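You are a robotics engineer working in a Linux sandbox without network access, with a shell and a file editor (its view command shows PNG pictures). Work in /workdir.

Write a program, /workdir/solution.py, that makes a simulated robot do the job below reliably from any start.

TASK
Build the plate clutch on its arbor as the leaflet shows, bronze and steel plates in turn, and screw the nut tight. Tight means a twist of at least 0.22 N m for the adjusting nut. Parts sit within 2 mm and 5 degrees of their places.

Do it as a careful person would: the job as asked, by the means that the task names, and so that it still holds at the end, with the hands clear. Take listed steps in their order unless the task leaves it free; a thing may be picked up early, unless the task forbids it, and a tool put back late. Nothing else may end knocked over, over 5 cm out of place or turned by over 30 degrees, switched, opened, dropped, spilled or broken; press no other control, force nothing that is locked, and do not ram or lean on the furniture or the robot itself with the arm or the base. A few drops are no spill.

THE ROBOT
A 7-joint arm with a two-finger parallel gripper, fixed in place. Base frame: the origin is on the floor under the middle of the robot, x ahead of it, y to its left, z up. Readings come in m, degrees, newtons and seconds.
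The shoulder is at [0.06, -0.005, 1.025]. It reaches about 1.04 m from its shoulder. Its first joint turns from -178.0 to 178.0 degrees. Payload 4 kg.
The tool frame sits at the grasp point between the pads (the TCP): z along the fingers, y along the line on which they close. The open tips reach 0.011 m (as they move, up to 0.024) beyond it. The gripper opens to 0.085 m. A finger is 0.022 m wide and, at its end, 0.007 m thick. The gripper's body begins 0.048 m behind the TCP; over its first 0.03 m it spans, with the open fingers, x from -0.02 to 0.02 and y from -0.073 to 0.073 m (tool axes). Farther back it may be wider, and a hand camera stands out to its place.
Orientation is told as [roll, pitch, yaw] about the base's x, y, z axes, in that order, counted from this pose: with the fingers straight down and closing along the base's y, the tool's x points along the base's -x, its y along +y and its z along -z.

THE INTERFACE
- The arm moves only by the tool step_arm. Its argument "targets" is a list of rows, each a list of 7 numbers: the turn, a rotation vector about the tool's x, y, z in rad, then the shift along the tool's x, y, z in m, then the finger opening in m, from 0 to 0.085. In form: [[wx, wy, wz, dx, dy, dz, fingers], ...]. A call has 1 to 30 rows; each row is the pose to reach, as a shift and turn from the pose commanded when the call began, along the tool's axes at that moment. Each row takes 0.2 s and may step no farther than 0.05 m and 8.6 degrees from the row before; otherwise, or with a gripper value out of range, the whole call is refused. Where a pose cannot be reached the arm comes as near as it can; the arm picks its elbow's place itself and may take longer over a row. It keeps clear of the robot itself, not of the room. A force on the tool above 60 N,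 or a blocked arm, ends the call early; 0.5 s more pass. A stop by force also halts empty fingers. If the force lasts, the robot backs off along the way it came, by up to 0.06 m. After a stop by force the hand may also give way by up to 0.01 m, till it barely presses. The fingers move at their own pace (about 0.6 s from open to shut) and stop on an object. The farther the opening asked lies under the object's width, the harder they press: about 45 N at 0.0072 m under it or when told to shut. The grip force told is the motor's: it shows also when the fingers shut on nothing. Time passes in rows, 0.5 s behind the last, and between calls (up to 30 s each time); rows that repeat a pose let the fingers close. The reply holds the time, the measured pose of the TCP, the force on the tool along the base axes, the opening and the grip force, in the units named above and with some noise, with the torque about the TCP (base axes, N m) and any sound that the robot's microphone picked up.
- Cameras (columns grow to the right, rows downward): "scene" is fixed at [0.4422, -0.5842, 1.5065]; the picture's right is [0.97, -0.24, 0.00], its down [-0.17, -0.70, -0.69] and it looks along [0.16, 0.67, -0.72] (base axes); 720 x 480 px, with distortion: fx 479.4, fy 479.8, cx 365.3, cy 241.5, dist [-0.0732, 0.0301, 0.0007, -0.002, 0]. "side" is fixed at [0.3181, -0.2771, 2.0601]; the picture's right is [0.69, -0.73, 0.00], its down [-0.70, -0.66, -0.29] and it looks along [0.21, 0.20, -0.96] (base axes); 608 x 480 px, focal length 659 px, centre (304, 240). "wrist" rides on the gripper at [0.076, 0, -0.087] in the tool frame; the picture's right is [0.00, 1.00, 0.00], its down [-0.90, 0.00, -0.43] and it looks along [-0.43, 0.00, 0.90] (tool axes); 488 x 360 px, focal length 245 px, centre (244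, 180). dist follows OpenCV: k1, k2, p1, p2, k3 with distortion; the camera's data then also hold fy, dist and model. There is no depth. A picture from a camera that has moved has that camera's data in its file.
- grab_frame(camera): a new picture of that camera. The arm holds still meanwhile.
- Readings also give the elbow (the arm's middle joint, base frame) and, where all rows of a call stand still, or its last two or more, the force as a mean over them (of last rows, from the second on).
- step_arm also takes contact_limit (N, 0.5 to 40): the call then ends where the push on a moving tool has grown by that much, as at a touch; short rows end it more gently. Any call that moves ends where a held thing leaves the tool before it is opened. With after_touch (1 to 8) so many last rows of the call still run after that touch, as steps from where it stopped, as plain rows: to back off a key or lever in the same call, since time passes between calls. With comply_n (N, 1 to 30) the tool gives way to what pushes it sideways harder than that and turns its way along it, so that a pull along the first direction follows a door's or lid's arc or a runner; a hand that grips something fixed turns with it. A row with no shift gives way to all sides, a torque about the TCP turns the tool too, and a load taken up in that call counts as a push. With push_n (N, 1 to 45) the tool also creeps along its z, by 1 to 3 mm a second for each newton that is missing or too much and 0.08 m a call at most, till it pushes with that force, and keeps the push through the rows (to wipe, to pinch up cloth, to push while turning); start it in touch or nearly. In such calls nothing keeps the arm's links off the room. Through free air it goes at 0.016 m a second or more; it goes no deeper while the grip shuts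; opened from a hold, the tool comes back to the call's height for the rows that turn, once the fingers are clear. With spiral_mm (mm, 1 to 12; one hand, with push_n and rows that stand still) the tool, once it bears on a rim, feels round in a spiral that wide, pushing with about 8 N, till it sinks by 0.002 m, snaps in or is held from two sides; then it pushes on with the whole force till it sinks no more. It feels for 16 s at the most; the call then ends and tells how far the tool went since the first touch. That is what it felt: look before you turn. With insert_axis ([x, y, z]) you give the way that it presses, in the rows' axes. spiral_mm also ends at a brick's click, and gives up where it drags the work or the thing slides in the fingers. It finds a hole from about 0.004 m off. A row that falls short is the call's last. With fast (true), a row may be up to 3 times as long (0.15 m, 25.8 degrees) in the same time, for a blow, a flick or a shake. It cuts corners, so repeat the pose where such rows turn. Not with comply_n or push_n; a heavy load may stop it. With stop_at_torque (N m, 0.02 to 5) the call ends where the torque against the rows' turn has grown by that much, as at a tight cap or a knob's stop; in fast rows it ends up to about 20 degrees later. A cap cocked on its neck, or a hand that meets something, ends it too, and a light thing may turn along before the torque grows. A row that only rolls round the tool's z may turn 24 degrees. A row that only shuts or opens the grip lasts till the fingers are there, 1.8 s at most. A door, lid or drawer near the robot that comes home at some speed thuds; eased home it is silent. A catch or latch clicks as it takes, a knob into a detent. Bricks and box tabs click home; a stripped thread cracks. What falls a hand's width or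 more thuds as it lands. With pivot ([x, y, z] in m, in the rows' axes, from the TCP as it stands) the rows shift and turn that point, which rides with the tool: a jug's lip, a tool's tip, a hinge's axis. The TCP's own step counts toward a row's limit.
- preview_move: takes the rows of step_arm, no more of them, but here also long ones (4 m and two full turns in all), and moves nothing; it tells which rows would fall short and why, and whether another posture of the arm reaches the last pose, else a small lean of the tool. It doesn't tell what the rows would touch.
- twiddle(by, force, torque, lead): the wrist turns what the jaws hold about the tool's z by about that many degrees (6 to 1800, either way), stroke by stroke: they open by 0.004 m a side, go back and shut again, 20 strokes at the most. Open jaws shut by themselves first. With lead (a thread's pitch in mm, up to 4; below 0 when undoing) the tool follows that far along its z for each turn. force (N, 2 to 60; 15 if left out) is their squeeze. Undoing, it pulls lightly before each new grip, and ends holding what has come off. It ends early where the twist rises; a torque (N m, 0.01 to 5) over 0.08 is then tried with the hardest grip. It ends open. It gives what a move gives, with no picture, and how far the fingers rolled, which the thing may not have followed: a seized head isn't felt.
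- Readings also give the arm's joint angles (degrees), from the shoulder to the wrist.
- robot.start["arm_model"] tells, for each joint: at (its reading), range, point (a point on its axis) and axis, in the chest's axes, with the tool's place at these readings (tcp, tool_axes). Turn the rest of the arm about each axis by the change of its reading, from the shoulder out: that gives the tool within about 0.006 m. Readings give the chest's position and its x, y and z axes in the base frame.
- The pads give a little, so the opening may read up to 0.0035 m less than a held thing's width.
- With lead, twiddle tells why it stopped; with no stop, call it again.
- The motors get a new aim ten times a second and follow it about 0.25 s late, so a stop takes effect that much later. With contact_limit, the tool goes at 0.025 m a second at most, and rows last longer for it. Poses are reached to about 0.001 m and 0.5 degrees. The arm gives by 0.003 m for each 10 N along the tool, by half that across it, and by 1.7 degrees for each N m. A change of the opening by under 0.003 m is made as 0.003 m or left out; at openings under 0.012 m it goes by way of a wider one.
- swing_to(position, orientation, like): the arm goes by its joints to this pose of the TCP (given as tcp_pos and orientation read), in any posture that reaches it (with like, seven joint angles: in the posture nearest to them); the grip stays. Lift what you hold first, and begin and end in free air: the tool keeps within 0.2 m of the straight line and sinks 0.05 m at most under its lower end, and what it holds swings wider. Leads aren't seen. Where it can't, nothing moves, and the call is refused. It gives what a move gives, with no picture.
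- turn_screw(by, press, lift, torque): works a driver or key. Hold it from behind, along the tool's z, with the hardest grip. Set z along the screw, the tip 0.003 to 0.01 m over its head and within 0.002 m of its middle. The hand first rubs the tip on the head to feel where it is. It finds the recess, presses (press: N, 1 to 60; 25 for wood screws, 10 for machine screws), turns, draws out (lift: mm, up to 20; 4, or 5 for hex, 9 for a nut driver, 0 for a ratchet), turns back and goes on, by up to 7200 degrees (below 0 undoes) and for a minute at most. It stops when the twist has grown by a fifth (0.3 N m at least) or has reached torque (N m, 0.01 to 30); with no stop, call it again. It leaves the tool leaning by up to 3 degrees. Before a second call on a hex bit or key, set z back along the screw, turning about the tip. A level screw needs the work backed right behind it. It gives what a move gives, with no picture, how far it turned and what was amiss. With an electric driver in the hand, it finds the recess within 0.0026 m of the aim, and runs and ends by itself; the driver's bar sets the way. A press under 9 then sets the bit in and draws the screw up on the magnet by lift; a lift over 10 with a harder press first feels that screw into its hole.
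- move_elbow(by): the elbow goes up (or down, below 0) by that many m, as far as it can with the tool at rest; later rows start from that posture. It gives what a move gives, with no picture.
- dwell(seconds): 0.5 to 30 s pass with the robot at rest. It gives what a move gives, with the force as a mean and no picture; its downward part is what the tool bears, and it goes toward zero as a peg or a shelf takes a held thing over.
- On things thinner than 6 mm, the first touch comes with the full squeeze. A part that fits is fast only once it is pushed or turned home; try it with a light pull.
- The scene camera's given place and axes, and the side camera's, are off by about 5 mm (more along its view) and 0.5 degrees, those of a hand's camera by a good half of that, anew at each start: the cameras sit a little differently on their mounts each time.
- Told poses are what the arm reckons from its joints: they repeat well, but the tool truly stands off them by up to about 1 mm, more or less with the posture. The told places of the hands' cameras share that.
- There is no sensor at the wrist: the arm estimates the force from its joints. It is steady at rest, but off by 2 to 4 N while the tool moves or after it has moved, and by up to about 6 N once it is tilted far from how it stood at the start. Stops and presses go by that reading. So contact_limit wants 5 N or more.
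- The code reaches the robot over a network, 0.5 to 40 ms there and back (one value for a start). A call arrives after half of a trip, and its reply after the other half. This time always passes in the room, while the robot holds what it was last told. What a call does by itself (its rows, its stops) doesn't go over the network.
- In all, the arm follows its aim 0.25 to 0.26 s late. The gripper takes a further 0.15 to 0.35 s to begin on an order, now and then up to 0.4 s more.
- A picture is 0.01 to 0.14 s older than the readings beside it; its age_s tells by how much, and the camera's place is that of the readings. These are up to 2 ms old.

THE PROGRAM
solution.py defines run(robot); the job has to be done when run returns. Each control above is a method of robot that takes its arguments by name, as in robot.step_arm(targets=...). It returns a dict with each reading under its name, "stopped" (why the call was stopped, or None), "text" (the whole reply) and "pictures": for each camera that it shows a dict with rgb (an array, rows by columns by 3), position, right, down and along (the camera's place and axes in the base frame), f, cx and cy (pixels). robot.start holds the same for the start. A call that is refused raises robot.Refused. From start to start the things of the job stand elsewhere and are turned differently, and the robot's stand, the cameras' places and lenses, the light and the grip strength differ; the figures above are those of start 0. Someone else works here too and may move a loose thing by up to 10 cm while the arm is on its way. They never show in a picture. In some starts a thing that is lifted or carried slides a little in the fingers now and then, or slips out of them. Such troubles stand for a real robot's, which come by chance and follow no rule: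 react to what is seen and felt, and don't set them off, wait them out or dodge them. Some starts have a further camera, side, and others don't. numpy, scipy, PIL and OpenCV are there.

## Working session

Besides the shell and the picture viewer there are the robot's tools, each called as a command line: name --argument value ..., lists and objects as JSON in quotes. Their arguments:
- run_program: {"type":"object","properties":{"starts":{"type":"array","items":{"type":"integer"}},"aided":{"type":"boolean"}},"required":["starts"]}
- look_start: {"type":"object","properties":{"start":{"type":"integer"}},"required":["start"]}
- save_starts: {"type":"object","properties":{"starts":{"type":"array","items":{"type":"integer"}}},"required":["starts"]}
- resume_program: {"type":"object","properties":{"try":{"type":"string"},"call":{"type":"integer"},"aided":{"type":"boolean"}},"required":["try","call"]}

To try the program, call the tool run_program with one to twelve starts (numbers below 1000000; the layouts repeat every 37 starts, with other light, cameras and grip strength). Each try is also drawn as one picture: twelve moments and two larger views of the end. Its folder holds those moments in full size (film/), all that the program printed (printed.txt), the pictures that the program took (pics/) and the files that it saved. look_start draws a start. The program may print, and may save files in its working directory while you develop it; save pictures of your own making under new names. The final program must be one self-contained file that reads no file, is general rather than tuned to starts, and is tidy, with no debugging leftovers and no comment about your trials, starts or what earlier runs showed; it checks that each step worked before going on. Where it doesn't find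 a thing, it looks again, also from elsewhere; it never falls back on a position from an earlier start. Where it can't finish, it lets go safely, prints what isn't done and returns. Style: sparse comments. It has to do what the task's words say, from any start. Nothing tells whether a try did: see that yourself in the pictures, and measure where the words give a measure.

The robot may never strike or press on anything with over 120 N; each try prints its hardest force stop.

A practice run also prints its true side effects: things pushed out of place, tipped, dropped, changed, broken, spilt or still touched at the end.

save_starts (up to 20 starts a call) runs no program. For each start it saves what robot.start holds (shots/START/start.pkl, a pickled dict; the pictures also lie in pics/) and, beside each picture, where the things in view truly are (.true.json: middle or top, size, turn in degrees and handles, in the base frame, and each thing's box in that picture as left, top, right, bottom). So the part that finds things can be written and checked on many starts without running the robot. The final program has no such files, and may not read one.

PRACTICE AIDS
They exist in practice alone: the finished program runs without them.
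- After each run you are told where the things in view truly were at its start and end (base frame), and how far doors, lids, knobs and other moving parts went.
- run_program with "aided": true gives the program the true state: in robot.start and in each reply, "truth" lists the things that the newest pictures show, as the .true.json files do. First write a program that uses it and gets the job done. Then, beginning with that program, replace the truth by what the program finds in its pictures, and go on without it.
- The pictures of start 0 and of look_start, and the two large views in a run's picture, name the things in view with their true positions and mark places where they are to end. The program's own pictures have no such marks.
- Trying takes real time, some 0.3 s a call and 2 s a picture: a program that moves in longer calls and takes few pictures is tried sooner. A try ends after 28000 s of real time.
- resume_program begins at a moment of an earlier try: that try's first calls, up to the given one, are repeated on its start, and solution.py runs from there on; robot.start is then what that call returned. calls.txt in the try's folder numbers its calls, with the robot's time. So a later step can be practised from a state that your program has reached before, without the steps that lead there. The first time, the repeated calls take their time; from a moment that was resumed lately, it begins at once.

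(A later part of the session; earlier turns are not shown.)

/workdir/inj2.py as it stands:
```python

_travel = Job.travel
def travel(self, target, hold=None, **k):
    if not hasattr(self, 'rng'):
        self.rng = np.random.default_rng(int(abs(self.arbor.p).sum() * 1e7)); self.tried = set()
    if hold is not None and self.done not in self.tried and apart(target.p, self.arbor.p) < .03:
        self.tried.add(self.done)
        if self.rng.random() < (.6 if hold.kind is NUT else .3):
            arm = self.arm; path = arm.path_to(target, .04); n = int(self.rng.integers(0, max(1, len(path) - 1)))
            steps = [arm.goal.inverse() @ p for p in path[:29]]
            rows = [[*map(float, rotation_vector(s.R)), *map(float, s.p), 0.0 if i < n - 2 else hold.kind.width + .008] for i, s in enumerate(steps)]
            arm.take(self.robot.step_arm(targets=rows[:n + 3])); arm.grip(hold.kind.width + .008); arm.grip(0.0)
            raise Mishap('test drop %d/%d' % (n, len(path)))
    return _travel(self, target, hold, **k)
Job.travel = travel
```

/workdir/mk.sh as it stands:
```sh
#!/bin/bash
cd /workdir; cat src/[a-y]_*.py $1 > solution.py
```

```bash
cd /workdir && cat src/f_arm.py src/h_run.py; cat mkr.py; cat lg.py
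```

```text
# ---------------------------------------------------------------- the arm

CAMERA_ON_HAND = np.array([0.076, 0.0, -0.087])
WIDE_OPEN = 0.085
MOST_ROLL = 168
HOME = Pose(np.array([0.54, 0.0, 1.05]), hand_axes(0))


class Arm:
    def __init__(self, robot):
        self.robot = robot
        self.mount = np.zeros(6)
        self.fingers = WIDE_OPEN
        self.take(robot.start)

    def take(self, reply):
        """Adopts a reply after which the commanded pose is the measured one."""
        self.reply = reply
        self.goal = self.tool
        return reply

    @property
    def tool(self):
        R = turn("xyz", self.reply["orientation"]) @ np.diag([-1.0, 1.0, -1.0])
        return Pose(np.array(self.reply["tcp_pos"], float), R)

    @property
    def force(self):
        return np.array(self.reply["ft_force"], float)

    @property
    def roll(self):
        return self.reply["joint angles"][-1]

    @property
    def contorted(self):
        _, _, upper_arm, _, forearm, wrist, _ = self.reply["joint angles"]
        return abs(upper_arm) > 60 or abs(forearm) > 90 or wrist < 0

    def unfold(self):
        """Swings home, into the posture with the elbow up and the wrist's joints in the middle of their range."""
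        try:
            self.take(self.robot.swing_to(position=HOME.p.tolist(), orientation=[0, 0, 180],
                                          like=[0, 30, 0, 80, 0, 70, 0]))
        except self.robot.Refused:
            self.move(self.goal.raised(max(0.0, HOME.p[2] - self.goal.p[2])))
        self.move(HOME, WIDE_OPEN)

    def path_to(self, target, step):
        """Even steps from the commanded pose that turn the wrist the way its joint allows."""
        first, last = self.roll + wrap(heading_of(self.goal.R) - self.roll, 360), heading_of(target.R)
        if abs(wrap(last - first, 360)) < 20:
            last = first + wrap(last - first, 360)
        leaning = turn("z", -first) @ self.goal.R
        bend = rotation_vector(leaning.T @ turn("z", -last) @ target.R)
        angle = abs(last - first) + np.degrees(np.linalg.norm(bend))
        count = int(max(np.linalg.norm(target.p - self.goal.p) / step, angle / 8)) + 1
        return [Pose(self.goal.p + s * (target.p - self.goal.p),
                     turn("z", first + s * (last - first)) @ leaning @ spin(s * bend))
                for s in np.arange(1, count + 1) / count]

    def follow(self, poses, **options):
        """Runs through the poses. Returns why it ended early, or None."""
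        while poses:
            count = next((k for k, pose in enumerate(poses[:30])
                          if np.linalg.norm(rotation_vector(self.goal.R.T @ pose.R)) > 2.6), 30)
            now, poses = poses[:count], poses[count:]
            steps = [self.goal.inverse() @ pose for pose in now]
            rows = [[*map(float, rotation_vector(s.R)), *map(float, s.p), float(self.fingers)] for s in steps]
            self.reply = self.robot.step_arm(targets=rows, **options)
            self.goal = now[-1]
            if self.reply["stopped"] or "out of reach" in self.reply["text"]:
                return self.take(self.reply)["stopped"] or "the arm fell short"
        return None

    def move(self, target, fingers=None, step=0.04, **options):
        if fingers is not None:
            self.fingers = min(fingers, WIDE_OPEN)
        return self.follow(self.path_to(target, step), **options)

    def reach(self, target, fingers=None, step=0.04):
        """A move that ends in free air, where the tool has to arrive."""
        for _ in range(2):
            stop = self.move(target, fingers, step)
            miss = target.inverse() @ self.tool
            if stop or (np.linalg.norm(miss.p) < 4 * MM and np.linalg.norm(rotation_vector(miss.R)) < 0.04):
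                return stop
            self.take(self.reply)
        return "the arm fell short"

    def grip(self, fingers):
        return self.move(self.goal, fingers)

    def trimmed(self, target):
        """The aim that takes away most of what the joints have left over."""
        twist = rotation_vector(target.R @ self.tool.R.T)
        return Pose(self.goal.p + 0.7 * (target.p - self.tool.p), spin(0.6 * twist) @ self.goal.R)

    def align(self, target, tries=2):
        stop = self.move(target, step=0.02)
        for _ in range(tries):
            miss = target.inverse() @ self.tool
            if stop or (abs(miss.p).max() < 0.4 * MM and np.linalg.norm(rotation_vector(miss.R)) < 0.009):
                break
            stop = self.move(self.trimmed(target))
        return stop

    def feel_down(self, depth, limit=9):
        """Goes straight down till something is felt. Returns why it stopped, or None."""
        return self.move(self.goal.raised(-depth), step=4 * MM, contact_limit=limit)

    def sink(self, target):
        """Feels down to the target in ever shorter legs, each of which steers back onto its upright line."""
        for height in MM * np.array([45, 33, 20, 10, 6, 3, 1.2, 0]):
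            aim = self.trimmed(target)
            aim.p[2] = target.p[2] + height
            if aim.p[2] < self.goal.p[2]:
                stop = self.move(aim, step=4 * MM, contact_limit=9)
                if stop:
                    return stop
        return None

    def feel_around(self):
        """Lets the held part search for the hole below it."""
        down = self.goal.R.T @ -UP
        self.take(self.robot.step_arm(targets=[[0, 0, 0, 0, 0, 0, self.fingers]] * 3, push_n=10, spiral_mm=3,
                                      insert_axis=down.tolist()))

    def holds(self, part):
        return abs(self.reply["opening"] - part.width) < 4.5 * MM

    def look(self):
        picture = self.robot.grab_frame(camera="wrist")["pictures"]["wrist"]
        return View(picture, self.mount, [self.tool(solid) for solid in hand_solids(self.reply["opening"])])

    def look_at(self, point, height=0.3):
        """A picture of the point from that far above it, with the hand leaning as its reach requires."""
        for lean in range(12, 60, 3):
            R = hand_axes(0.7 * bearing(point), lean)
            sight = R @ turn("y", -16) @ UP
            tool = Pose(point + sight * height / sight[2] - R @ CAMERA_ON_HAND, R)
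            if stretch(tool) < WRIST_REACH - 0.01:
                break
        self.reach(tool, WIDE_OPEN)
        return self.look()



def run(robot):
    job = Job(robot)
    try:
        job.build()
        print("The clutch is built and its nut is tight.")
    except (Trouble, robot.Refused) as trouble:
        print(f"Stopped: {trouble}. Not done: {', '.join(part.name for part, _ in STACK[job.done:])}.")
    finally:
        job.clear_off()
import sys,pickle,subprocess
run,done,last=sys.argv[1],int(sys.argv[2]),int(sys.argv[3]); extra=open(sys.argv[4]).read() if len(sys.argv)>4 else ''
d=pickle.load(open(f'runs/{run}/log.pkl','rb'))
t=open('tail_log.py').read()+f'''
def find_arbor(self):
    self.arm.mount[:] = {d['mount'].tolist()}
    self.arbor = Pose(np.array({d['arbor'][0].tolist()}), np.array({d['arbor'][1].tolist()})); self.table = self.arbor.p[2]
    self.pegs = [self.arbor.p + (x, y, PEG_SEAT) for x, y in [(-.137,.27),(-.045,.29),(-.045,.198),(.047,.29),(.047,.198),(-.045,-.2),(-.045,-.285),(.045,-.2),(.045,-.285)]]
    self.done = {done}
Job.find_arbor = find_arbor
_inst = Job.install
def inst(self, part, seat):
    if self.done > {last}: raise Trouble('test ends')
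    return _inst(self, part, seat)
Job.install = inst
'''+extra
open('tail_r.py','w').write(t); subprocess.run(['./mk.sh','tail_r.py'])
import sys,re,glob
import numpy as np
sinks=[]
for d in sorted(glob.glob(f'/workdir/runs/{sys.argv[1]}_start*')):
    print('==',d.split('/')[-1]); cur=''; press=[]; tw=[]; grip=''
    for l in open(d+'/log.txt'):
        l=l.rstrip()
        if l.startswith('INSTALL'): cur=l[8:14]; continue
        if l.startswith('      by'): continue
        if 'TRUE_DRUM' in l and (not re.search(r'\[(-?[\d.]+)\] t',l) or abs((float(re.search(r'\[(-?[\d.]+)\] t',l)[1])+45)%90-45)<2.5) and ' h-0 ' in l.replace(' h0 ',' h-0 '): continue
        if l.startswith('    down') or 'heard: thud' in l or 'EXAMINE' in l and 'None' in l: continue
        if l.startswith('  idle'): press.append(l.strip()); continue
        if l.startswith('    sink'):
            v=[float(x) for x in re.findall(r'-?\d+\.\d+',l)]; sinks.append(v)
            if 'False' in l and max(map(abs,v[:2]))<1.3 or cur=='adjust': continue
        if not l.startswith(' ') and ' grip ' in l:
            grip=l.split(' grip ')[1].split()[0]
            if float(l.split('score ')[1][:4])<.5: print(l[:110])
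            continue
        if l.startswith('  press'): press.append('%s/%s/%s'%(l.split()[2],l.split()[4],l.split()[6])); continue
        if l.startswith('  twiddle'): tw.append(l.split()[1]+('' if 'None' in l else '!' if 'torque asked' in l else '?'+l[10:70])); continue
        if l.startswith('survey'):
            if l.count('(')!=13 or ' 12 ' not in l[:11]: print(l[:50],l.count('('))
            continue
        if 'changed by as much' in l or 'left the tool' in l and cur=='adjust' and tw: continue
        if l.startswith('  grip'):
            v=[float(x) for x in re.findall(r'-?\d+\.\d+',l)]
            if 'KEPT' not in l and v[0]>.45 and max(map(abs,v[1:4]))<3 and max(map(abs,v[4:6]))<4 and (len(v)<10 or max(map(abs,v[7:9]))<2.2 and abs(v[9])<2.6): continue
        if l.startswith('  inspect') and 'None' not in l and float(l.split('(')[1][:4].rstrip(', '))>.43: continue
        if l.startswith('  lower True'):
            h,s=float(l.split()[3]),float(l.split()[5])
            if h<s+6: continue
        print(cur,re.sub(r'np.float64|stopped in |; the comm.*? t(?=\d)',' ',l.strip())[:150])
    print('grip',grip,'twiddle',*tw,'press',*press)

S=np.array(sinks); print('sink sd',S[abs(S[:,2])<1.5].std(0).round(2),'mean',S[abs(S[:,2])<1.5].mean(0).round(2))
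```

```bash
cd /workdir && cat src/g_job.py
```

```text
# ---------------------------------------------------------------- the job

USUAL_TABLE = 0.74
PEG_SEAT = 19 * MM
PEG_TOP = 25 * MM
PRONG_TOP = 71 * MM
STUD_TOP = 90 * MM
THREAD_START = 88 * MM
PITCH = 1.5
TURNING_TORQUE = 0.38
SURE_TORQUE = 0.25
PRESS = 45
PRESS_OPENING = 0.02
STROKE_STEP = 4
ON_PEGS = (WASHER, BRONZE, STEEL, COLLAR)
INSIDE_PRONGS = (HUB, STEEL, PRESSURE)
MOST_OFF_CENTRE = {HUB: 3 * MM, STEEL: 4.5 * MM, PRESSURE: 5.5 * MM, NUT: 1.5 * MM}
STACK = [(WASHER, 22), (DRUM, 26), (HUB, 38), (BRONZE, 38), (STEEL, 42), (BRONZE, 46), (STEEL, 50), (BRONZE, 54),
         (STEEL, 58), (BRONZE, 62), (PRESSURE, 66), (COLLAR, 77), (NUT, 81)]


class Job:
    def __init__(self, robot):
        self.robot = robot
        self.arm = Arm(robot)
        self.table = USUAL_TABLE
        self.arbor = self.terrain = None
        self.parts, self.pegs = [], []
        self.done = 0
        self.torque_reached = False

    def find_arbor(self):
        for x, y in [(0.63, 0.03), (0.63, 0.25), (0.63, -0.2), (0.5, 0.0), (0.75, 0.0)]:
            score, guess = spot_arbor(self.arm.look_at(np.array([x, y, USUAL_TABLE]), 0.38), USUAL_TABLE)
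            if score > 0.35 and self.measure_arbor(guess):
                return
        raise Trouble("the arbor was not found")

    def measure_arbor(self, guess):
        """Calibrates the camera on the arbor and feels for the height of its stud."""
        arm = self.arm
        score, guess = spot_arbor(arm.look_at(guess.p, 0.28), USUAL_TABLE)
        if score < 0.35:
            return False
        views = []
        for height, heading in [(0.18, 0), (0.125, 90), (0.125, -90), (0.12, 0)]:
            arm.move(Pose(guess.raised(height).p, hand_axes(heading)))
            views.append(arm.look())
        arbor = calibrate(views, guess)
        arm.move(Pose(arbor.raised(0.15).p, hand_axes(0)))
        arm.grip(0.0)
        felt = arm.feel_down(0.07, 7)
        self.table = arm.tool.p[2] - tip_reach(0.0) - STUD_TOP
        arm.move(arm.goal.raised(0.05))
        self.arbor = calibrate(views, level(*arbor.p[:2], self.table, arbor.yaw))
        if felt and min(view.support(ARBOR, self.arbor)[0] for view in views) > 0.35:
            return True
        arm.mount[:] = 0
        return False

    def survey(self, sought=None, shift=0.0):
        """Maps the table and lists the parts. Returns even faint sightings of the sought part, however it lies."""
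        spots = [(-0.08, 0), (-0.08, -0.27), (0.1, -0.27), (0.1, 0), (0.1, 0.25), (-0.08, 0.25)]
        views = [self.arm.look_at(self.arbor.p + (x - shift, y * (1 + 3 * shift) + shift, 0)) for x, y in spots]
        wanted = [(part, self.table + height) for part in dict(STACK)
                  for height in ((0.0, BOARD_TOP, PEG_SEAT, PEG_TOP) if part is sought else [PEG_SEAT * (part in ON_PEGS)])]
        radius = 0.47 + 2 * shift
        found = agree(views, [seen for view in views for seen in sweep(view, wanted, self.arbor.p, radius, sought)])
        found = [seen for seen in found if apart(seen.pose.p, self.arbor.p) > 0.02]
        self.pegs = self.pegs or [seen.pose.p for seen in found if seen.kind in ON_PEGS and seen.score > 0.5]
        self.terrain = Terrain(views, self.arbor.p)
        for point in self.pegs + [self.arbor.p]:
            self.terrain.flatten(point, 0.075, BOARD_TOP)
        found = [seen for seen in found if self.terrain.surrounds(seen)]
        self.parts = [seen for seen in found if seen.score > CLEAR]
        for seen in self.parts:
            self.terrain.leave_out(seen)
        found = [seen for seen in found if seen.kind is sought]
        fallen = [part for part, right in RIGHTS_TO.items() if right is sought]
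        for lump in grey_lumps(views, self.terrain.cells, self.posts(0.6)) if fallen else []:
            if apart(lump, self.arbor.p) < radius:
                fits = agree(views, fit_lump(views, lump, fallen, (self.table, self.table + BOARD_TOP)))
                found += [seen for seen in fits[:1] if self.terrain.surrounds(seen)]
        return found

    def on_peg(self, seen):
        return any(np.linalg.norm(peg - seen.pose.p) < 5 * MM for peg in self.pegs)

    def choose(self, part):
        """The nearest of the clearest sightings of this kind, or None."""
        needed = sum(kind is part for kind, _ in STACK[self.done:])
        stock = [seen for seen in self.parts if seen.kind is part][:needed]
        seen = min(stock, key=lambda seen: apart(seen.pose.p, SHOULDER), default=None)
        if seen and part in ON_PEGS and not self.on_peg(seen):
            return self.examine(part, seen.pose.p)
        return seen

    def examine(self, part, near):
        """Measures a part whose height is not known."""
        above = np.array([min(near[0], self.arbor.p[0] + 0.1), near[1], max(near[2], self.table)])
        seen = locate([self.arm.look_at(above + (0, side, 0), 0.24) for side in (-0.07, 0.07)], part, near)
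        height = max(0.0, seen.pose.p[2] - self.table)
        rest = min((0.0, BOARD_TOP, PEG_SEAT), key=lambda rest: abs(rest - height))
        if abs(rest - height) < 3 * MM and seen.pose.tilt < 5:
            seen.pose = level(*seen.pose.p[:2], self.table + rest, seen.pose.yaw)
        return seen if seen.score > FAINT else None

    def search(self, part, near):
        for shift, least in [(0.0, CLEAR), (0.06, CLEAR), (0.12, FAINT)]:
            stock = sorted(self.survey(part, shift), key=lambda seen: apart(seen.pose.p, near) / 2 - seen.score)
            for rough in stock[:4]:
                seen = self.examine(rough.kind, rough.pose.p)
                if seen and max(seen.score, rough.score) > least:
                    self.terrain.leave_out(seen)
                    return seen
        raise Trouble(f"the {part.name} was not found")

    # ------------------------------------------------------------ handling

    def has(self, part):
        return part in dict(STACK[:self.done])

    def posts(self, least=CLEAR):
        """Everything known to stand on the table, as upright cylinders."""
        posts = [(*seen.pose.p[:2], seen.kind.width / 2 + MM, seen.pose.p[2] + seen.kind.height)
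                 for seen in self.parts if seen.score > least]
        posts += [(*peg[:2], 11 * MM, self.table + PEG_TOP) for peg in self.pegs]
        posts += [(*self.arbor.p[:2], 8 * MM, self.table + STUD_TOP),
                  (*self.arbor.p[:2], 29 * MM, self.table + STACK[self.done][1] * MM)]
        if self.has(DRUM):
            posts += [(*self.arbor(np.r_[prong, 0])[:2], 5 * MM, self.table + PRONG_TOP)
                      for prong in polygon(4, 26.4 * MM, 45)]
        return np.array(posts)

    def aloft(self, tool, hold=None):
        """That pose of the tool at the height where it clears all the parts."""
        lowest = lowest_tip(tool, 0.04) if hold is None else (tool @ hold.pose).p[2]
        return tool.raised(self.table + CARRY_HEIGHT - lowest)

    def go(self, target, hold=None, **options):
        stop = self.arm.reach(target, **options)
        if hold and not self.arm.holds(hold.kind):
            raise Mishap("it slipped out of the fingers")
        if stop:
            raise Mishap(stop)

    def travel(self, target, hold=None, **options):
        """Crosses the table no farther out than the arbor, which keeps the hand off the leaflet."""
        limit = apart(self.arbor.p, SHOULDER) + 0.08
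        for end in (self.arm.goal, target):
            beyond = apart(end.p, SHOULDER) - limit
            if beyond > 0 and apart(self.arm.goal.p, target.p) > 0.1:
                self.go(end.shifted(beyond * unit((SHOULDER - end.p) * (1, 1, 0))), hold, **options)
        self.go(target, hold, **options)

    def withdraw(self):
        """Lets go of whatever is held and lifts the hand straight up."""
        arm = self.arm
        if arm.fingers == 0:
            arm.grip(arm.reply["opening"] + 9 * MM)
        above = self.aloft(arm.goal)
        if above.p[2] > arm.goal.p[2]:
            arm.move(above, step=0.02)

    def let_go(self):
        """Withdraws, after setting down straight below whatever is still in the fingers."""
        arm = self.arm
        if arm.fingers == 0:
            arm.grip(0.0)
            if arm.reply["opening"] > 3 * MM:
                arm.feel_down(max(0.0, lowest_tip(arm.tool, arm.reply["opening"]) - self.table))
        self.withdraw()

    def pick(self, seen, shunned):
        """Looks at the part once more, then takes hold of it."""
        arm, part = self.arm, seen.kind
        self.parts = [other for other in self.parts if not overlap(other, seen) or other.score > 0.6 and other.kind is not part]
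        support = self.table + BOARD_TOP if self.on_peg(seen) else seen.pose.p[2]
        grasp, opening = plan_grasp(seen, support, self.terrain, self.posts(), shunned)
        if arm.contorted:
            self.go(HOME)
            arm.unfold()
        self.travel(self.aloft(grasp), fingers=WIDE_OPEN)
        view = arm.look()
        seen = settle(view, part, seen.pose, 12)
        if seen.score < 0.22:
            raise Mishap("it is no longer where it was seen")
        if part is NUT and view.support(NUT_BOSS, seen.pose)[0] > 0.18:
            seen = settle(view, UPTURNED_NUT, seen.pose)
        grasp, opening = plan_grasp(seen, support, self.terrain, self.posts(), shunned)
        self.go(self.aloft(grasp), fingers=opening)
        for leg in (grasp.raised(part.height + 8 * MM), grasp):
            if arm.move(leg, step=5 * MM, contact_limit=9) and arm.tool.p[2] > grasp.p[2] + 1.5 * MM:
                shunned.append(heading_of(grasp.R))
                raise Mishap("the fingers met something on the way down")
            arm.align(leg)
        return self.clasp(seen)

    def clasp(self, seen):
        """Shuts the fingers on the part. Returns it as it should sit in the tool's frame."""
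        arm, part = self.arm, seen.kind
        arm.grip(0.0)
        if not arm.holds(part):
            raise Mishap("the fingers missed it")
        hold = Sighting(part, arm.tool.inverse() @ seen.pose, seen.score)
        hold.pose.p[1] -= hold.pose((0, 0, part.grip_height))[1]
        return hold

    def lift(self, hold):
        self.go(self.arm.goal.raised(0.02), hold, step=0.007)
        self.go(self.aloft(self.arm.goal, hold), hold, step=0.02)

    def set_down(self, hold):
        place = plan_rest(hold, self.terrain, self.posts(), self.arbor.p)
        self.travel(self.aloft(place @ hold.pose.inverse(), hold), hold)
        self.arm.feel_down(CARRY_HEIGHT + 6 * MM)
        if not self.arm.holds(hold.kind):
            raise Mishap("it slipped out of the fingers")
        return Sighting(hold.kind, place, hold.score)

    def set_aside(self, hold):
        """Puts the part on a free spot of the table, to be taken with a better grip."""
        seen = self.set_down(hold)
        self.withdraw()
        return seen

    def set_right(self, hold):
        """Stands a fallen part up. A nut on its rim stays between the fingers, so that it cannot roll off."""
        if hold.pose.tilt < RIGHTING_LEAN - 4 or wrong_way(hold.kind, heading_of(hold.pose.R.T)):
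            return self.set_aside(hold)
        if hold.kind is UPTURNED_NUT:
            seen = self.set_down(righted(hold))
            self.arm.grip(NUT.width + 5 * MM)
            self.go(grasp_pose(seen, self.table, seen.pose.yaw, RIGHTING_LEAN))
            hold = self.clasp(seen)
            self.lift(hold)
        return self.set_aside(righted(hold))

    def check_grip(self, hold):
        seen = fit_in_hand(self.arm.look(), hold.kind, self.arm.tool, hold.pose)
        return seen if seen.score > FAINT else hold

    # ------------------------------------------------------------ assembling

    def seating(self, hold, height, twist=0.0):
        """The tool's pose that has the held part on the arbor's axis and keyed to it, fingers between the prongs."""
        part = hold.kind
        yaws = self.arbor.yaw + twist + np.arange(0, 360, part.period) if part.period else [-heading_of(hold.pose.R.T)]
        tools = [level(*self.arbor.raised(height).p, yaw) @ hold.pose.inverse() for yaw in yaws]
        return min(tools, key=lambda tool: abs(heading_of(tool.R)) / 10 + self.off_gap(part, tool) + 20 * stretch(tool))

    def off_gap(self, part, tool):
        return abs(wrap(heading_of(tool.R) - self.arbor.yaw, 90)) if part in INSIDE_PRONGS else 0.0

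    def awkward(self, hold, seat):
        """Whether the part cannot be put on as it is held."""
        part, tool = hold.kind, self.seating(hold, CARRY_HEIGHT)
        if tool.tilt > part.most_lean + 2 or stretch(tool) > WRIST_REACH + 0.012:
            return True
        hand = hold.pose.inverse()
        heights = np.array([[part.grip_height], [max(part.grip_height, PRONG_TOP - seat)]])
        finger_line = hand.p + hand.R[:, 2] * (heights - hand.p[2]) / hand.R[2, 2]
        off_centre = abs(finger_line @ hand.R[:, 0] - heights[:, 0] * hand.R[2, 0]).max()
        return off_centre + 0.45 * MM * self.off_gap(part, tool) > MOST_OFF_CENTRE.get(part, np.inf)

    def height_of(self, hold):
        return (self.arm.tool @ hold.pose).p[2] - self.table

    def approach(self, hold, height, twist=0.0):
        """Brings the part down the arbor's axis to that height. Returns why it stopped, or None."""
        self.go(self.seating(hold, CARRY_HEIGHT, twist), hold)
        return self.arm.sink(self.seating(hold, height, twist))

    def lower(self, hold, seat, twist):
        """Feels the part down the arbor. Returns whether it got past its closest fit."""
        arm, part = self.arm, hold.kind
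        stuck = self.approach(hold, part.entry + 2 * MM, twist)
        overhang = max(0.0, (arm.tool @ hold.pose).p[2] - lowest_tip(arm.tool, part.width))
        engaged = max(seat + 2 * MM, part.entry - 6 * MM)
        for search in (False, True)[bool(stuck):]:
            if not arm.holds(part):
                raise Mishap("it slipped out of the fingers")
            if search and self.height_of(hold) > engaged:
                arm.feel_around()
            if self.height_of(hold) > seat + overhang + MM:
                arm.feel_down(self.height_of(hold) - seat - overhang / 2 + 2 * MM)
        return self.height_of(hold) < max(engaged, seat + overhang + MM)

    def put_on(self, hold, seat):
        """Puts the held part on the arbor. Returns None then, or else the part as it was set aside."""
        if hold.kind is NUT and apart(self.arm.tool.p, self.arbor.p) < 4 * MM and self.screw_on():
            return self.withdraw()
        self.lift(hold)
        if hold.kind in RIGHTS_TO:
            return self.set_right(hold)
        for twist in (0, 0, 2.5, -2.5):
            if self.awkward(hold, seat):
                break
            self.travel(self.seating(hold, CARRY_HEIGHT), hold)
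            hold = self.check_grip(hold)
            if self.awkward(hold, seat):
                break
            if self.start_nut(hold) if hold.kind is NUT else self.lower(hold, seat, twist):
                return self.withdraw()
            self.go(self.aloft(self.arm.goal, hold), hold, step=0.01)
        return self.set_aside(hold)

    def look_at_stack(self):
        self.arm.move(Pose(self.arbor.raised(0.125).p, hand_axes(0)), WIDE_OPEN)
        return self.arm.look()

    def inspect(self, part, seat, felt):
        """The part as it sits on the arbor, or None. If it was felt going on, a fainter picture will do."""
        place = self.arbor.raised(seat)
        seen = settle(self.look_at_stack(), part, place, 1, [0])
        if seen.score > (0.25 if felt else 0.45) and self.seated(seen, seat):
            return seen
        seen = self.examine(part, self.arbor.raised(max(seat, part.entry - 0.01)).p)
        return seen if seen and seen.pose.p[2] > place.p[2] - 2.5 * MM else None

    def seated(self, seen, seat):
        error = self.arbor.raised(seat).inverse() @ seen.pose
        return (np.linalg.norm(error.p[:2]) < 2 * MM and error.p[2] < 2 * MM and error.tilt < 5
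                and (not seen.kind.period or abs(wrap(error.yaw, seen.kind.period)) < 5))

    def true_drum(self):
        """Turns the drum back by its prongs if something has knocked it round."""
        arm, place = self.arm, self.arbor.raised(dict(STACK)[DRUM] * MM)
        view = self.look_at_stack()
        drum = best_shift(view, PRONG_TIPS, [place @ level(0, 0, 0, yaw) for yaw in np.arange(-45, 45, 1.5)], 0)
        off = (place.inverse() @ drum).yaw
        if abs(off) < 2.5 or view.support(PRONG_TIPS, drum)[0] < 0.3:
            return
        grasp = Pose(self.arbor.raised(PRONG_TOP - 9 * MM + tip_reach(DRUM.width)).p,
                     hand_axes(drum.yaw - 45 * np.sign(off)))
        arm.align(grasp.raised(0.03))
        if not arm.move(grasp, DRUM.width + 14 * MM, step=5 * MM, contact_limit=9):
            arm.grip(0.0)
            arm.move(grasp @ level(0, 0, 0, off))
        self.withdraw()

    def install(self, part, seat):
        """Brings a part of this kind to its seat, taking it anew as often as is needed."""
        seen, near, shunned = self.choose(part), self.arbor.p, []
        for attempt in range(10):
            if attempt and self.has(DRUM) and (seen is None or apart(seen.pose.p, self.arbor.p) > 0.05):
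                self.true_drum()
            seen = seen or self.search(part, near)
            try:
                seen = self.put_on(self.pick(seen, shunned), seat)
                near, felt = self.arm.tool.p, True
            except (Mishap, self.robot.Refused) as mishap:
                print(f"{part.name}: {mishap}")
                seen, near, felt = None, self.arm.tool.p, False
                self.let_go()
            if seen is None and apart(near, self.arbor.p) < 0.05:
                seen = self.inspect(part, seat, felt)
                if seen and (felt if part is NUT else self.seated(seen, seat)):
                    return
        raise Trouble(f"the {part.name} could not be put on")

    # ------------------------------------------------------------ the nut

    def swivel(self, angle):
        """Turns the held nut about the stud while bearing lightly on it."""
        arm, axis = self.arm, Pose(self.arbor.p)
        angle = np.clip(arm.roll + angle, -MOST_ROLL, MOST_ROLL) - arm.roll
        angles = np.linspace(0, angle, int(abs(angle) / 8) + 2)[1:]
        arm.follow([axis @ level(0, 0, 0, a) @ axis.inverse() @ arm.goal for a in angles], push_n=5)
        arm.take(arm.reply)

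    def start_nut(self, hold):
        """Sets the nut on the stud and screws it on. Returns whether its thread took."""
        met = self.approach(hold, STUD_TOP + 2 * MM) or self.arm.feel_down(0.014, 8)
        return met and self.arm.holds(NUT) and self.screw_on()

    def screw_on(self):
        """Starts the thread and runs the nut down, unless a light pull still lifts it off."""
        arm = self.arm
        self.swivel(45)
        self.swivel(-205)
        if not arm.move(arm.goal.raised(0.016), step=2 * MM, contact_limit=8) and arm.holds(NUT):
            return False
        self.run_down(THREAD_START)
        return True

    def run_down(self, height):
        """Twiddles the nut, whose underside is at that height, till its twist rises or it has to be down."""
        arm, seat = self.arm, dict(STACK)[NUT] * MM
        arm.grip(NUT.width + 16 * MM)
        for _ in range(5):
            z = self.table + max(height, seat) + 4.5 * MM + tip_reach(NUT.width)
            arm.align(Pose(np.r_[self.arbor.p[:2], z], hand_axes(0)))
            turns = max(height - seat, 0.0) / (PITCH * MM) + 0.5
            reply = arm.take(self.robot.twiddle(by=min(1800, 360 * turns), force=15, torque=TURNING_TORQUE, lead=PITCH))
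            arm.fingers = reply["opening"]
            self.torque_reached = "torque asked" in (reply["stopped"] or "")
            height -= reply["fingers rolled"] / 360 * PITCH * MM
            if reply["stopped"] or height < seat - 0.5 * MM:
                return

    def idle_twist(self):
        """What the wrist reads while it turns in free air."""
        arm, twists = self.arm, []
        arm.reach(Pose(self.arbor.raised(0.135).p, hand_axes(70)), PRESS_OPENING)
        for _ in range(12):
            arm.move(arm.goal @ level(0, 0, 0, STROKE_STEP))
            twists.append(arm.reply["moment"][2])
        return np.mean(twists)

    def press_by(self, shift, angle=0.0):
        """Shifts the aim of the pressing hand, but not so far from the hand that the arm counts as blocked."""
        arm = self.arm
        lead = arm.goal.p + shift - arm.tool.p
        lead *= min(1.0, 0.031 / np.linalg.norm(lead))
        return arm.move(Pose(arm.tool.p + lead, arm.goal.R @ turn("z", angle)), step=4 * MM)

    def press_and_turn(self):
        """Presses the fingertips on the nut and turns, which gives more twist than a weak grip can.

        Returns the height of the nut and the twists that it bore.
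        """
        arm = self.arm
        above = Pose(self.arbor.raised(0.135).p, hand_axes(20))
        arm.reach(above, PRESS_OPENING)
        rest = arm.force
        if not (arm.sink(above.raised(-0.012)) or arm.feel_down(0.01, 8)):
            return np.inf, []
        height = lowest_tip(arm.tool, PRESS_OPENING) - NUT.height - self.table
        for _ in range(5):
            excess = arm.force - rest - PRESS * UP
            if abs(excess).max() < 3 or self.press_by(0.5 * MM * excess):
                break
        twists = []
        while len(twists) < 8 and arm.force[2] - rest[2] > PRESS / 2 and apart(arm.tool.p, above.p) < 3 * MM:
            shift = np.r_[(above.p - arm.tool.p)[:2], 0.4 * MM * (arm.force[2] - rest[2] - PRESS)]
            if self.press_by(shift, STROKE_STEP):
                break
            twists.append(arm.reply["moment"][2])
        for _ in range(3):
            if not arm.move(Pose(np.r_[arm.tool.p[:2], above.p[2]], arm.tool.R), step=8 * MM):
                break
        return height, twists[1:]

    def tighten(self, seat):
        arm, twists = self.arm, []
        idle = self.idle_twist()
        for _ in range(14):
            height, stroke = self.press_and_turn()
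            twists += stroke
            twist = np.mean(twists[-12:]) - idle if len(twists) >= 12 else None
            if height > seat + 1.5 * MM or twist is not None and twist < SURE_TORQUE / 2:
                self.run_down(min(height, THREAD_START))
                self.withdraw()
                twists = []
            elif twist is not None and (twist > SURE_TORQUE or self.torque_reached and len(twists) > 24):
                return
        raise Trouble("the nut could not be shown to be tight")

    def build(self):
        self.arm.unfold()
        self.find_arbor()
        self.survey()
        for part, seat in STACK[self.done:]:
            self.install(part, seat * MM)
            if part is NUT:
                self.tighten(seat * MM)
            self.done += 1

    def clear_off(self):
        self.let_go()
        self.arm.move(self.arm.goal.raised(0.05), WIDE_OPEN)
```

```bash
cd /workdir && ls runs | tail -30; tail -15 runs/047_start73/calls.txt | cut -c1-160; tail -20 runs/047_start73/log.txt | cut -c1-200; python3 mkr.py 047_start73 1 2; tail -20 solution.py
```

```text
041_start56
041_start57
041_start58
041_start59
042_start54
043_start54
044_start44
044_start45
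044_start46
044_start47
044_start54
044_start60
044_start61
044_start62
045_start47
046_start47
047_start63
047_start64
047_start65
047_start66
047_start67
047_start68
047_start69
047_start70
047_start71
047_start72
047_start73
047_start74
048_start64
049_start64
117 160.2 s step_arm
118 160.2 s grab_frame
119 162.5 s step_arm
120 162.5 s grab_frame
121 165.6 s step_arm
122 165.6 s grab_frame
123 168.1 s step_arm
124 168.2 s grab_frame
125 170.5 s step_arm
126 170.5 s grab_frame
127 179.4 s step_arm
128 179.4 s grab_frame
129 180.1 s step_arm
130 180.2 s grab_frame
131 183.6 s step_arm
INSTALL washer
washer #12 score 0.92 grip 23.1 t58 p[487.3, 180.6, 778.3] h-0 l0 F[0.5, -1.5, -2.4] o37.4 J [24, 41, 2, 102, -2, 36, -21]
  grip #13 score 0.83  moved [0.3, 0.1, -0.0] [0.0, -0.1, -0.0] err [-0.8, 0.7, -1.7] yaw 0.0 tilt 0.2/1
    sink False [0.1, 0.4, 0.0] [-0.4, -0.0, 0.3]
  lower True h 25.3 seat 22 t73 p[624.3, -89.4, 784.6] h0 l0 F[-2.4, -0.6, 5.5] o37.4
  inspect #14 (0.75, [-0.2, -0.2, 0.0], -0.0, 'err [-0.7, 0.4, -0.9] yaw 0.0 tilt 0.0/0')
INSTALL drum
drum #15 score 0.72 grip 22.7 t88 p[653.4, 13.6, 760.6] h-17 l0 F[0.3, -2.5, -1.7] o58.1 J [4, 55, 6, 73, -6, 52, -14]
  EXAMINE #18 drum None
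  inspect #18 None
survey 25 0.7391000000000001 [624.6, -89.5, 739.1] -0.0 [('ste', 0.93), ('adj', 0.92), ('ste', 0.91), ('ste', 0.89), ('thr', 0.85), ('bro', 0.84), ('bro', 0.84), ('bro', 0.8), ('pre', 0.78), ('hub', 0
survey 31 0.7391000000000001 [624.6, -89.5, 739.1] -0.0 [('thr', 0.92), ('ste', 0.91), ('adj', 0.89), ('ste', 0.87), ('ste', 0.87), ('bro', 0.8), ('bro', 0.79), ('pre', 0.77), ('bro', 0.76), ('hub', 0
  EXAMINE #32 drum None
  EXAMINE #34 drum None
survey 41 0.7391000000000001 [624.6, -89.5, 739.1] -0.0 [('thr', 0.93), ('ste', 0.9), ('ste', 0.89), ('ste', 0.87), ('adj', 0.81), ('bro', 0.78), ('bro', 0.78), ('bro', 0.77), ('pre', 0.74), ('hub', 0
    stop: the arm fell short t179 p[284.0, 17.1, 890.1] h-1 l11 F[-0.5, -2.4, -2.6] o85.1
    text: out of reach, approached as far as the arm can: row 10 (row 10: joint 4 at its end (1 is at the shoulder); short by 0.03 m and 3.0 degrees)
    stop: the arm fell short t180 p[282.2, 28.0, 889.4] h1 l11 F[-0.1, -3.3, -2.3] o85.1
    text: out of reach, approached as far as the arm can: row 1 (row 1: joint 4 at its end (1 is at the shoulder); short by 0.012 m and 3.0 degrees)
  EXAMINE #42 drum None
        for line in self.reply['text'].splitlines():
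            if line.strip() and not line.startswith(STD): L('    text:', line[:150])
        return o
    Arm.follow = follow
    try: _run(robot)
    except Exception: L(traceback.format_exc()); raise
    finally:
        pickle.dump(dict(pics=pics, calls=calls, mount=J[0].arm.mount if J else None, arbor=(J[0].arbor.p, J[0].arbor.R) if J else None), open('log.pkl', 'wb'))

def find_arbor(self):
    self.arm.mount[:] = [0.0059400112710829575, -0.003843117609012047, -0.005210986198139765, 0.0009152278529383375, -0.0025281199917054887, -0.002754975107037665]
    self.arbor = Pose(np.array([0.6245720176142245, -0.08947977708973696, 0.7390999780630653]), np.array([[0.9999999944059895, 0.00010577344199527124, 0.0], [-0.00010577344199527136, 0.9999999944059895, 0.0], [0.0, 0.0, 1.0000000000000002]])); self.table = self.arbor.p[2]
    self.pegs = [self.arbor.p + (x, y, PEG_SEAT) for x, y in [(-.137,.27),(-.045,.29),(-.045,.198),(.047,.29),(.047,.198),(-.045,-.2),(-.045,-.285),(.045,-.2),(.045,-.285)]]
    self.done = 1
Job.find_arbor = find_arbor
_inst = Job.install
def inst(self, part, seat):
    if self.done > 2: raise Trouble('test ends')
    return _inst(self, part, seat)
Job.install = inst
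```

resume_program --try "047_start73" --call 100 --aided true

```text
start 73: the program ran to its end; ended at 353 s after 145 calls; force stops 0; side effects: none; picture: runs/050_start73/film.png
truly, at the start (base frame, m): clutch washer middle [0.488, 0.18, 0.761], turned -90.0 degrees; clutch drum middle [0.654, 0.012, 0.762], turned -17.0 degrees; clutch hub middle [0.805, 0.196, 0.756], turned -146.0 degrees; bronze clutch plate middle [0.58, 0.2, 0.761], turned -90.0 degrees; steel clutch plate middle [0.58, -0.29, 0.761], turned -73.0 degrees; bronze clutch plate middle [0.58, 0.108, 0.761], turned -68.0 degrees; steel clutch plate middle [0.58, -0.375, 0.761], turned -39.0 degrees; bronze clutch plate middle [0.672, 0.2, 0.761], turned -46.0 degrees; steel clutch plate middle [0.67, -0.29, 0.761], turned -5.0 degrees; bronze clutch plate middle [0.672, 0.108, 0.761], turned -24.0 degrees; pressure plate middle [0.677, -0.459, 0.745], turned 134.0 degrees; thrust collar middle [0.67, -0.375, 0.761], turned -90.0 degrees; adjusting nut middle [0.529, -0.07, 0.747], turned -165.0 degrees
truly, at the end (base frame, m): clutch washer middle [0.625, -0.09, 0.764], turned -89.0 degrees; clutch drum middle [0.625, -0.09, 0.788], turned 90.0 degrees; clutch hub middle [0.625, -0.09, 0.794], turned -150.0 degrees; bronze clutch plate middle [0.58, 0.2, 0.761], turned -90.0 degrees; steel clutch plate middle [0.58, -0.29, 0.761], turned -73.0 degrees; bronze clutch plate middle [0.578, 0.086, 0.759], turned -98.0 degrees; steel clutch plate middle [0.58, -0.375, 0.761], turned -39.0 degrees; bronze clutch plate middle [0.672, 0.2, 0.761], turned -46.0 degrees; steel clutch plate middle [0.67, -0.29, 0.761], turned -5.0 degrees; bronze clutch plate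 middle [0.672, 0.108, 0.761], turned -24.0 degrees; pressure plate middle [0.677, -0.459, 0.745], turned 134.0 degrees; thrust collar middle [0.67, -0.375, 0.761], turned -90.0 degrees; adjusting nut middle [0.529, -0.07, 0.747], turned -165.0 degrees; clutch leaflet middle [0.924, -0.061, 0.873], turned -102.0 degrees
Stopped: test ends. Not done: bronze plate, steel plate, bronze plate, steel plate, bronze plate, steel plate, bronze plate, pressure plate, thrust collar, adjusting nut.
```

```bash
cd /workdir && cut -c1-200 runs/050_start73/log.txt; cat runs/050_start73/printed.txt
```

```text
  UNFOLD t132 p[540.2, 0.3, 1050.0] h-0 l0 F[0.1, -1.8, -1.3] o85.1 [-0.2, 23.9, -0.1, 75.2, 0.0, 81.0, 0.1]
survey 6 0.7390999780630653 [624.6, -89.5, 739.1] -0.0 [('adj', 0.93), ('ste', 0.93), ('ste', 0.9), ('ste', 0.89), ('thr', 0.87), ('bro', 0.84), ('bro', 0.82), ('pre', 0.8), ('bro', 0.79), ('hub', 0.6
INSTALL drum
survey 12 0.7390999780630653 [624.6, -89.5, 739.1] -0.0 [('ste', 0.93), ('adj', 0.93), ('ste', 0.91), ('ste', 0.9), ('thr', 0.86), ('bro', 0.85), ('bro', 0.84), ('pre', 0.81), ('bro', 0.79), ('hub', 0
  EXAMINE #13 drum on edge (np.float64(0.49), [569.9, -19.4, 739.1], '')
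drum on edge #14 score 0.41 grip 22.9 t214 p[566.1, -20.4, 783.7] h3 l36 F[0.2, -1.1, -4.1] o58.1 J [-17, 42, -15, 129, -8, -26, 19]
    down drum on edge t225 p[705.9, 12.9, 783.7] h0 l36 F[-1.7, -1.4, 0.8] o58.1
  ASIDE [708.6, 12.5, 739.1]
drum on edge #15 score 0.46 grip 22.6 t239 p[704.1, 12.4, 783.3] h0 l48 F[0.4, -0.3, -4.8] o58.1 J [-3, 51, -6, 113, -5, -32, 8]
    stop: stopped in row 25: the force on the tool changed by as much as was ask t251 p[484.4, -203.9, 761.4] h0 l41 F[-1.1, -1.8, -4.7] o58.1
    down drum t251 p[484.4, -203.9, 761.4] h0 l41 F[-1.1, -1.8, -4.7] o58.1
  ASIDE [468.6, -203.5, 739.1]
drum #16 score 0.75 grip 22.4 t269 p[465.4, -202.1, 760.7] h33 l0 F[-0.1, -2.0, -1.7] o58.1 J [-31, 43, -6, 105, 8, 33, 53]
  grip #17 score 0.76  moved [-0.2, -0.2, -0.0] [0.1, -0.0, -0.0] err [-0.4, 0.9, -0.9] yaw 0.1 tilt 0.3/0
    sink False [-0.7, 0.8, -0.8] [0.2, 0.0, -0.3]
  lower True h 25.7 seat 26 t284 p[624.4, -89.6, 786.4] h-0 l0 F[-0.9, -4.7, -0.1] o58.1
  inspect #18 (0.69, [-0.3, 0.2, 0.0], -0.1, 'err [-0.7, 0.7, -0.4] yaw -0.1 tilt 0.0/0')
INSTALL hub
hub #19 score 0.67 grip 22.7 t305 p[800.7, 195.5, 776.6] h5 l27 F[-0.4, -2.9, -2.2] o22.0 J [20, 61, 6, 64, 1, 29, -14]
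    stop: stopped in row 27: the force on the tool changed by as much as was ask t318 p[511.6, -154.7, 778.0] h0 l27 F[-0.4, -1.4, -3.7] o22.0
    down hub t318 p[511.6, -154.7, 778.0] h0 l27 F[-0.4, -1.4, -3.7] o22.0
  ASIDE [516.6, -155.5, 739.1]
  TRUE_DRUM #20 [90.0] t323 p[624.7, -90.3, 863.8] h-0 l0 F[-1.0, -1.7, -0.7] o85.1
hub #21 score 0.56 grip 22.8 t335 p[515.3, -153.7, 776.9] h0 l0 F[-0.9, -1.6, -2.4] o22.0 J [-24, 43, -8, 99, 9, 38, 11]
  grip #22 score 0.69  moved [-0.4, -0.2, -0.0] [0.0, -0.0, -0.5] err [-0.2, 0.0, -1.6] yaw 0.4 tilt 0.1/0
    sink False [0.0, 0.6, 0.1] [-0.1, 0.0, -0.0]
    stop: stopped in row 9: the force on the tool changed by as much as was aske t347 p[624.4, -89.6, 817.7] h-0 l0 F[-1.5, -1.2, -1.1] o22.0
  lower True h 40.8 seat 38 t348 p[624.5, -89.6, 817.7] h-0 l0 F[-4.3, -0.8, 6.7] o22.0
  inspect #23 (0.58, [0.2, 0.2, 0.0], -0.6, 'err [-0.2, 0.7, -0.9] yaw -0.6 tilt 0.0/0')
INSTALL bronze plate
Stopped: test ends. Not done: bronze plate, steel plate, bronze plate, steel plate, bronze plate, steel plate, bronze plate, pressure plate, thrust collar, adjusting nut.
```

View /workdir/runs/050_start73/film.png

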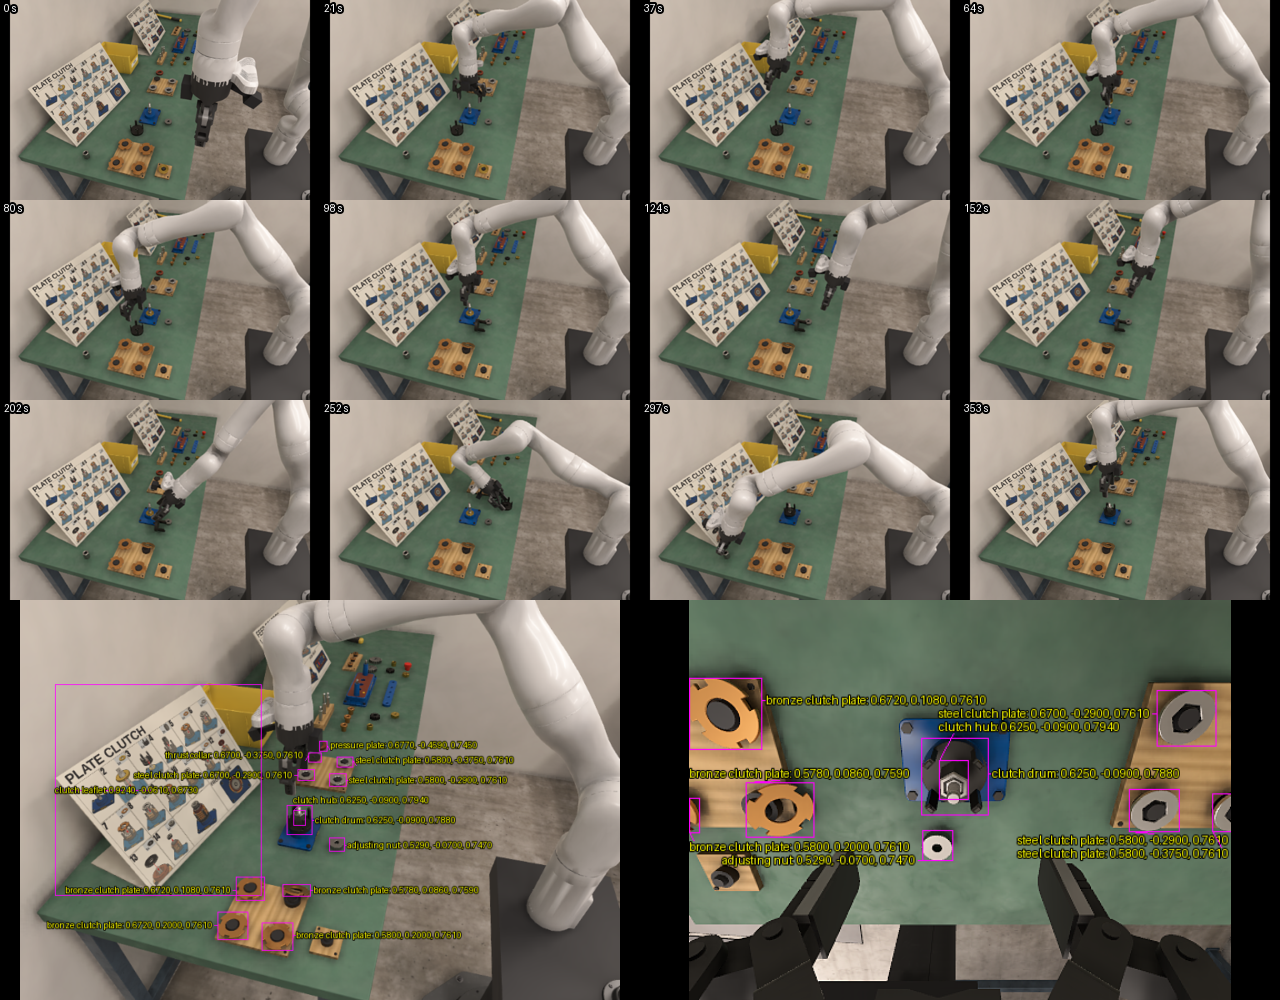

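```bash
cd /workdir && cat tail_log.py inj2.py > tail_i.py; ./mk.sh tail_i.py; python3 -c "import ast;ast.parse(open('solution.py').read())"
```

```text
(no output)
```

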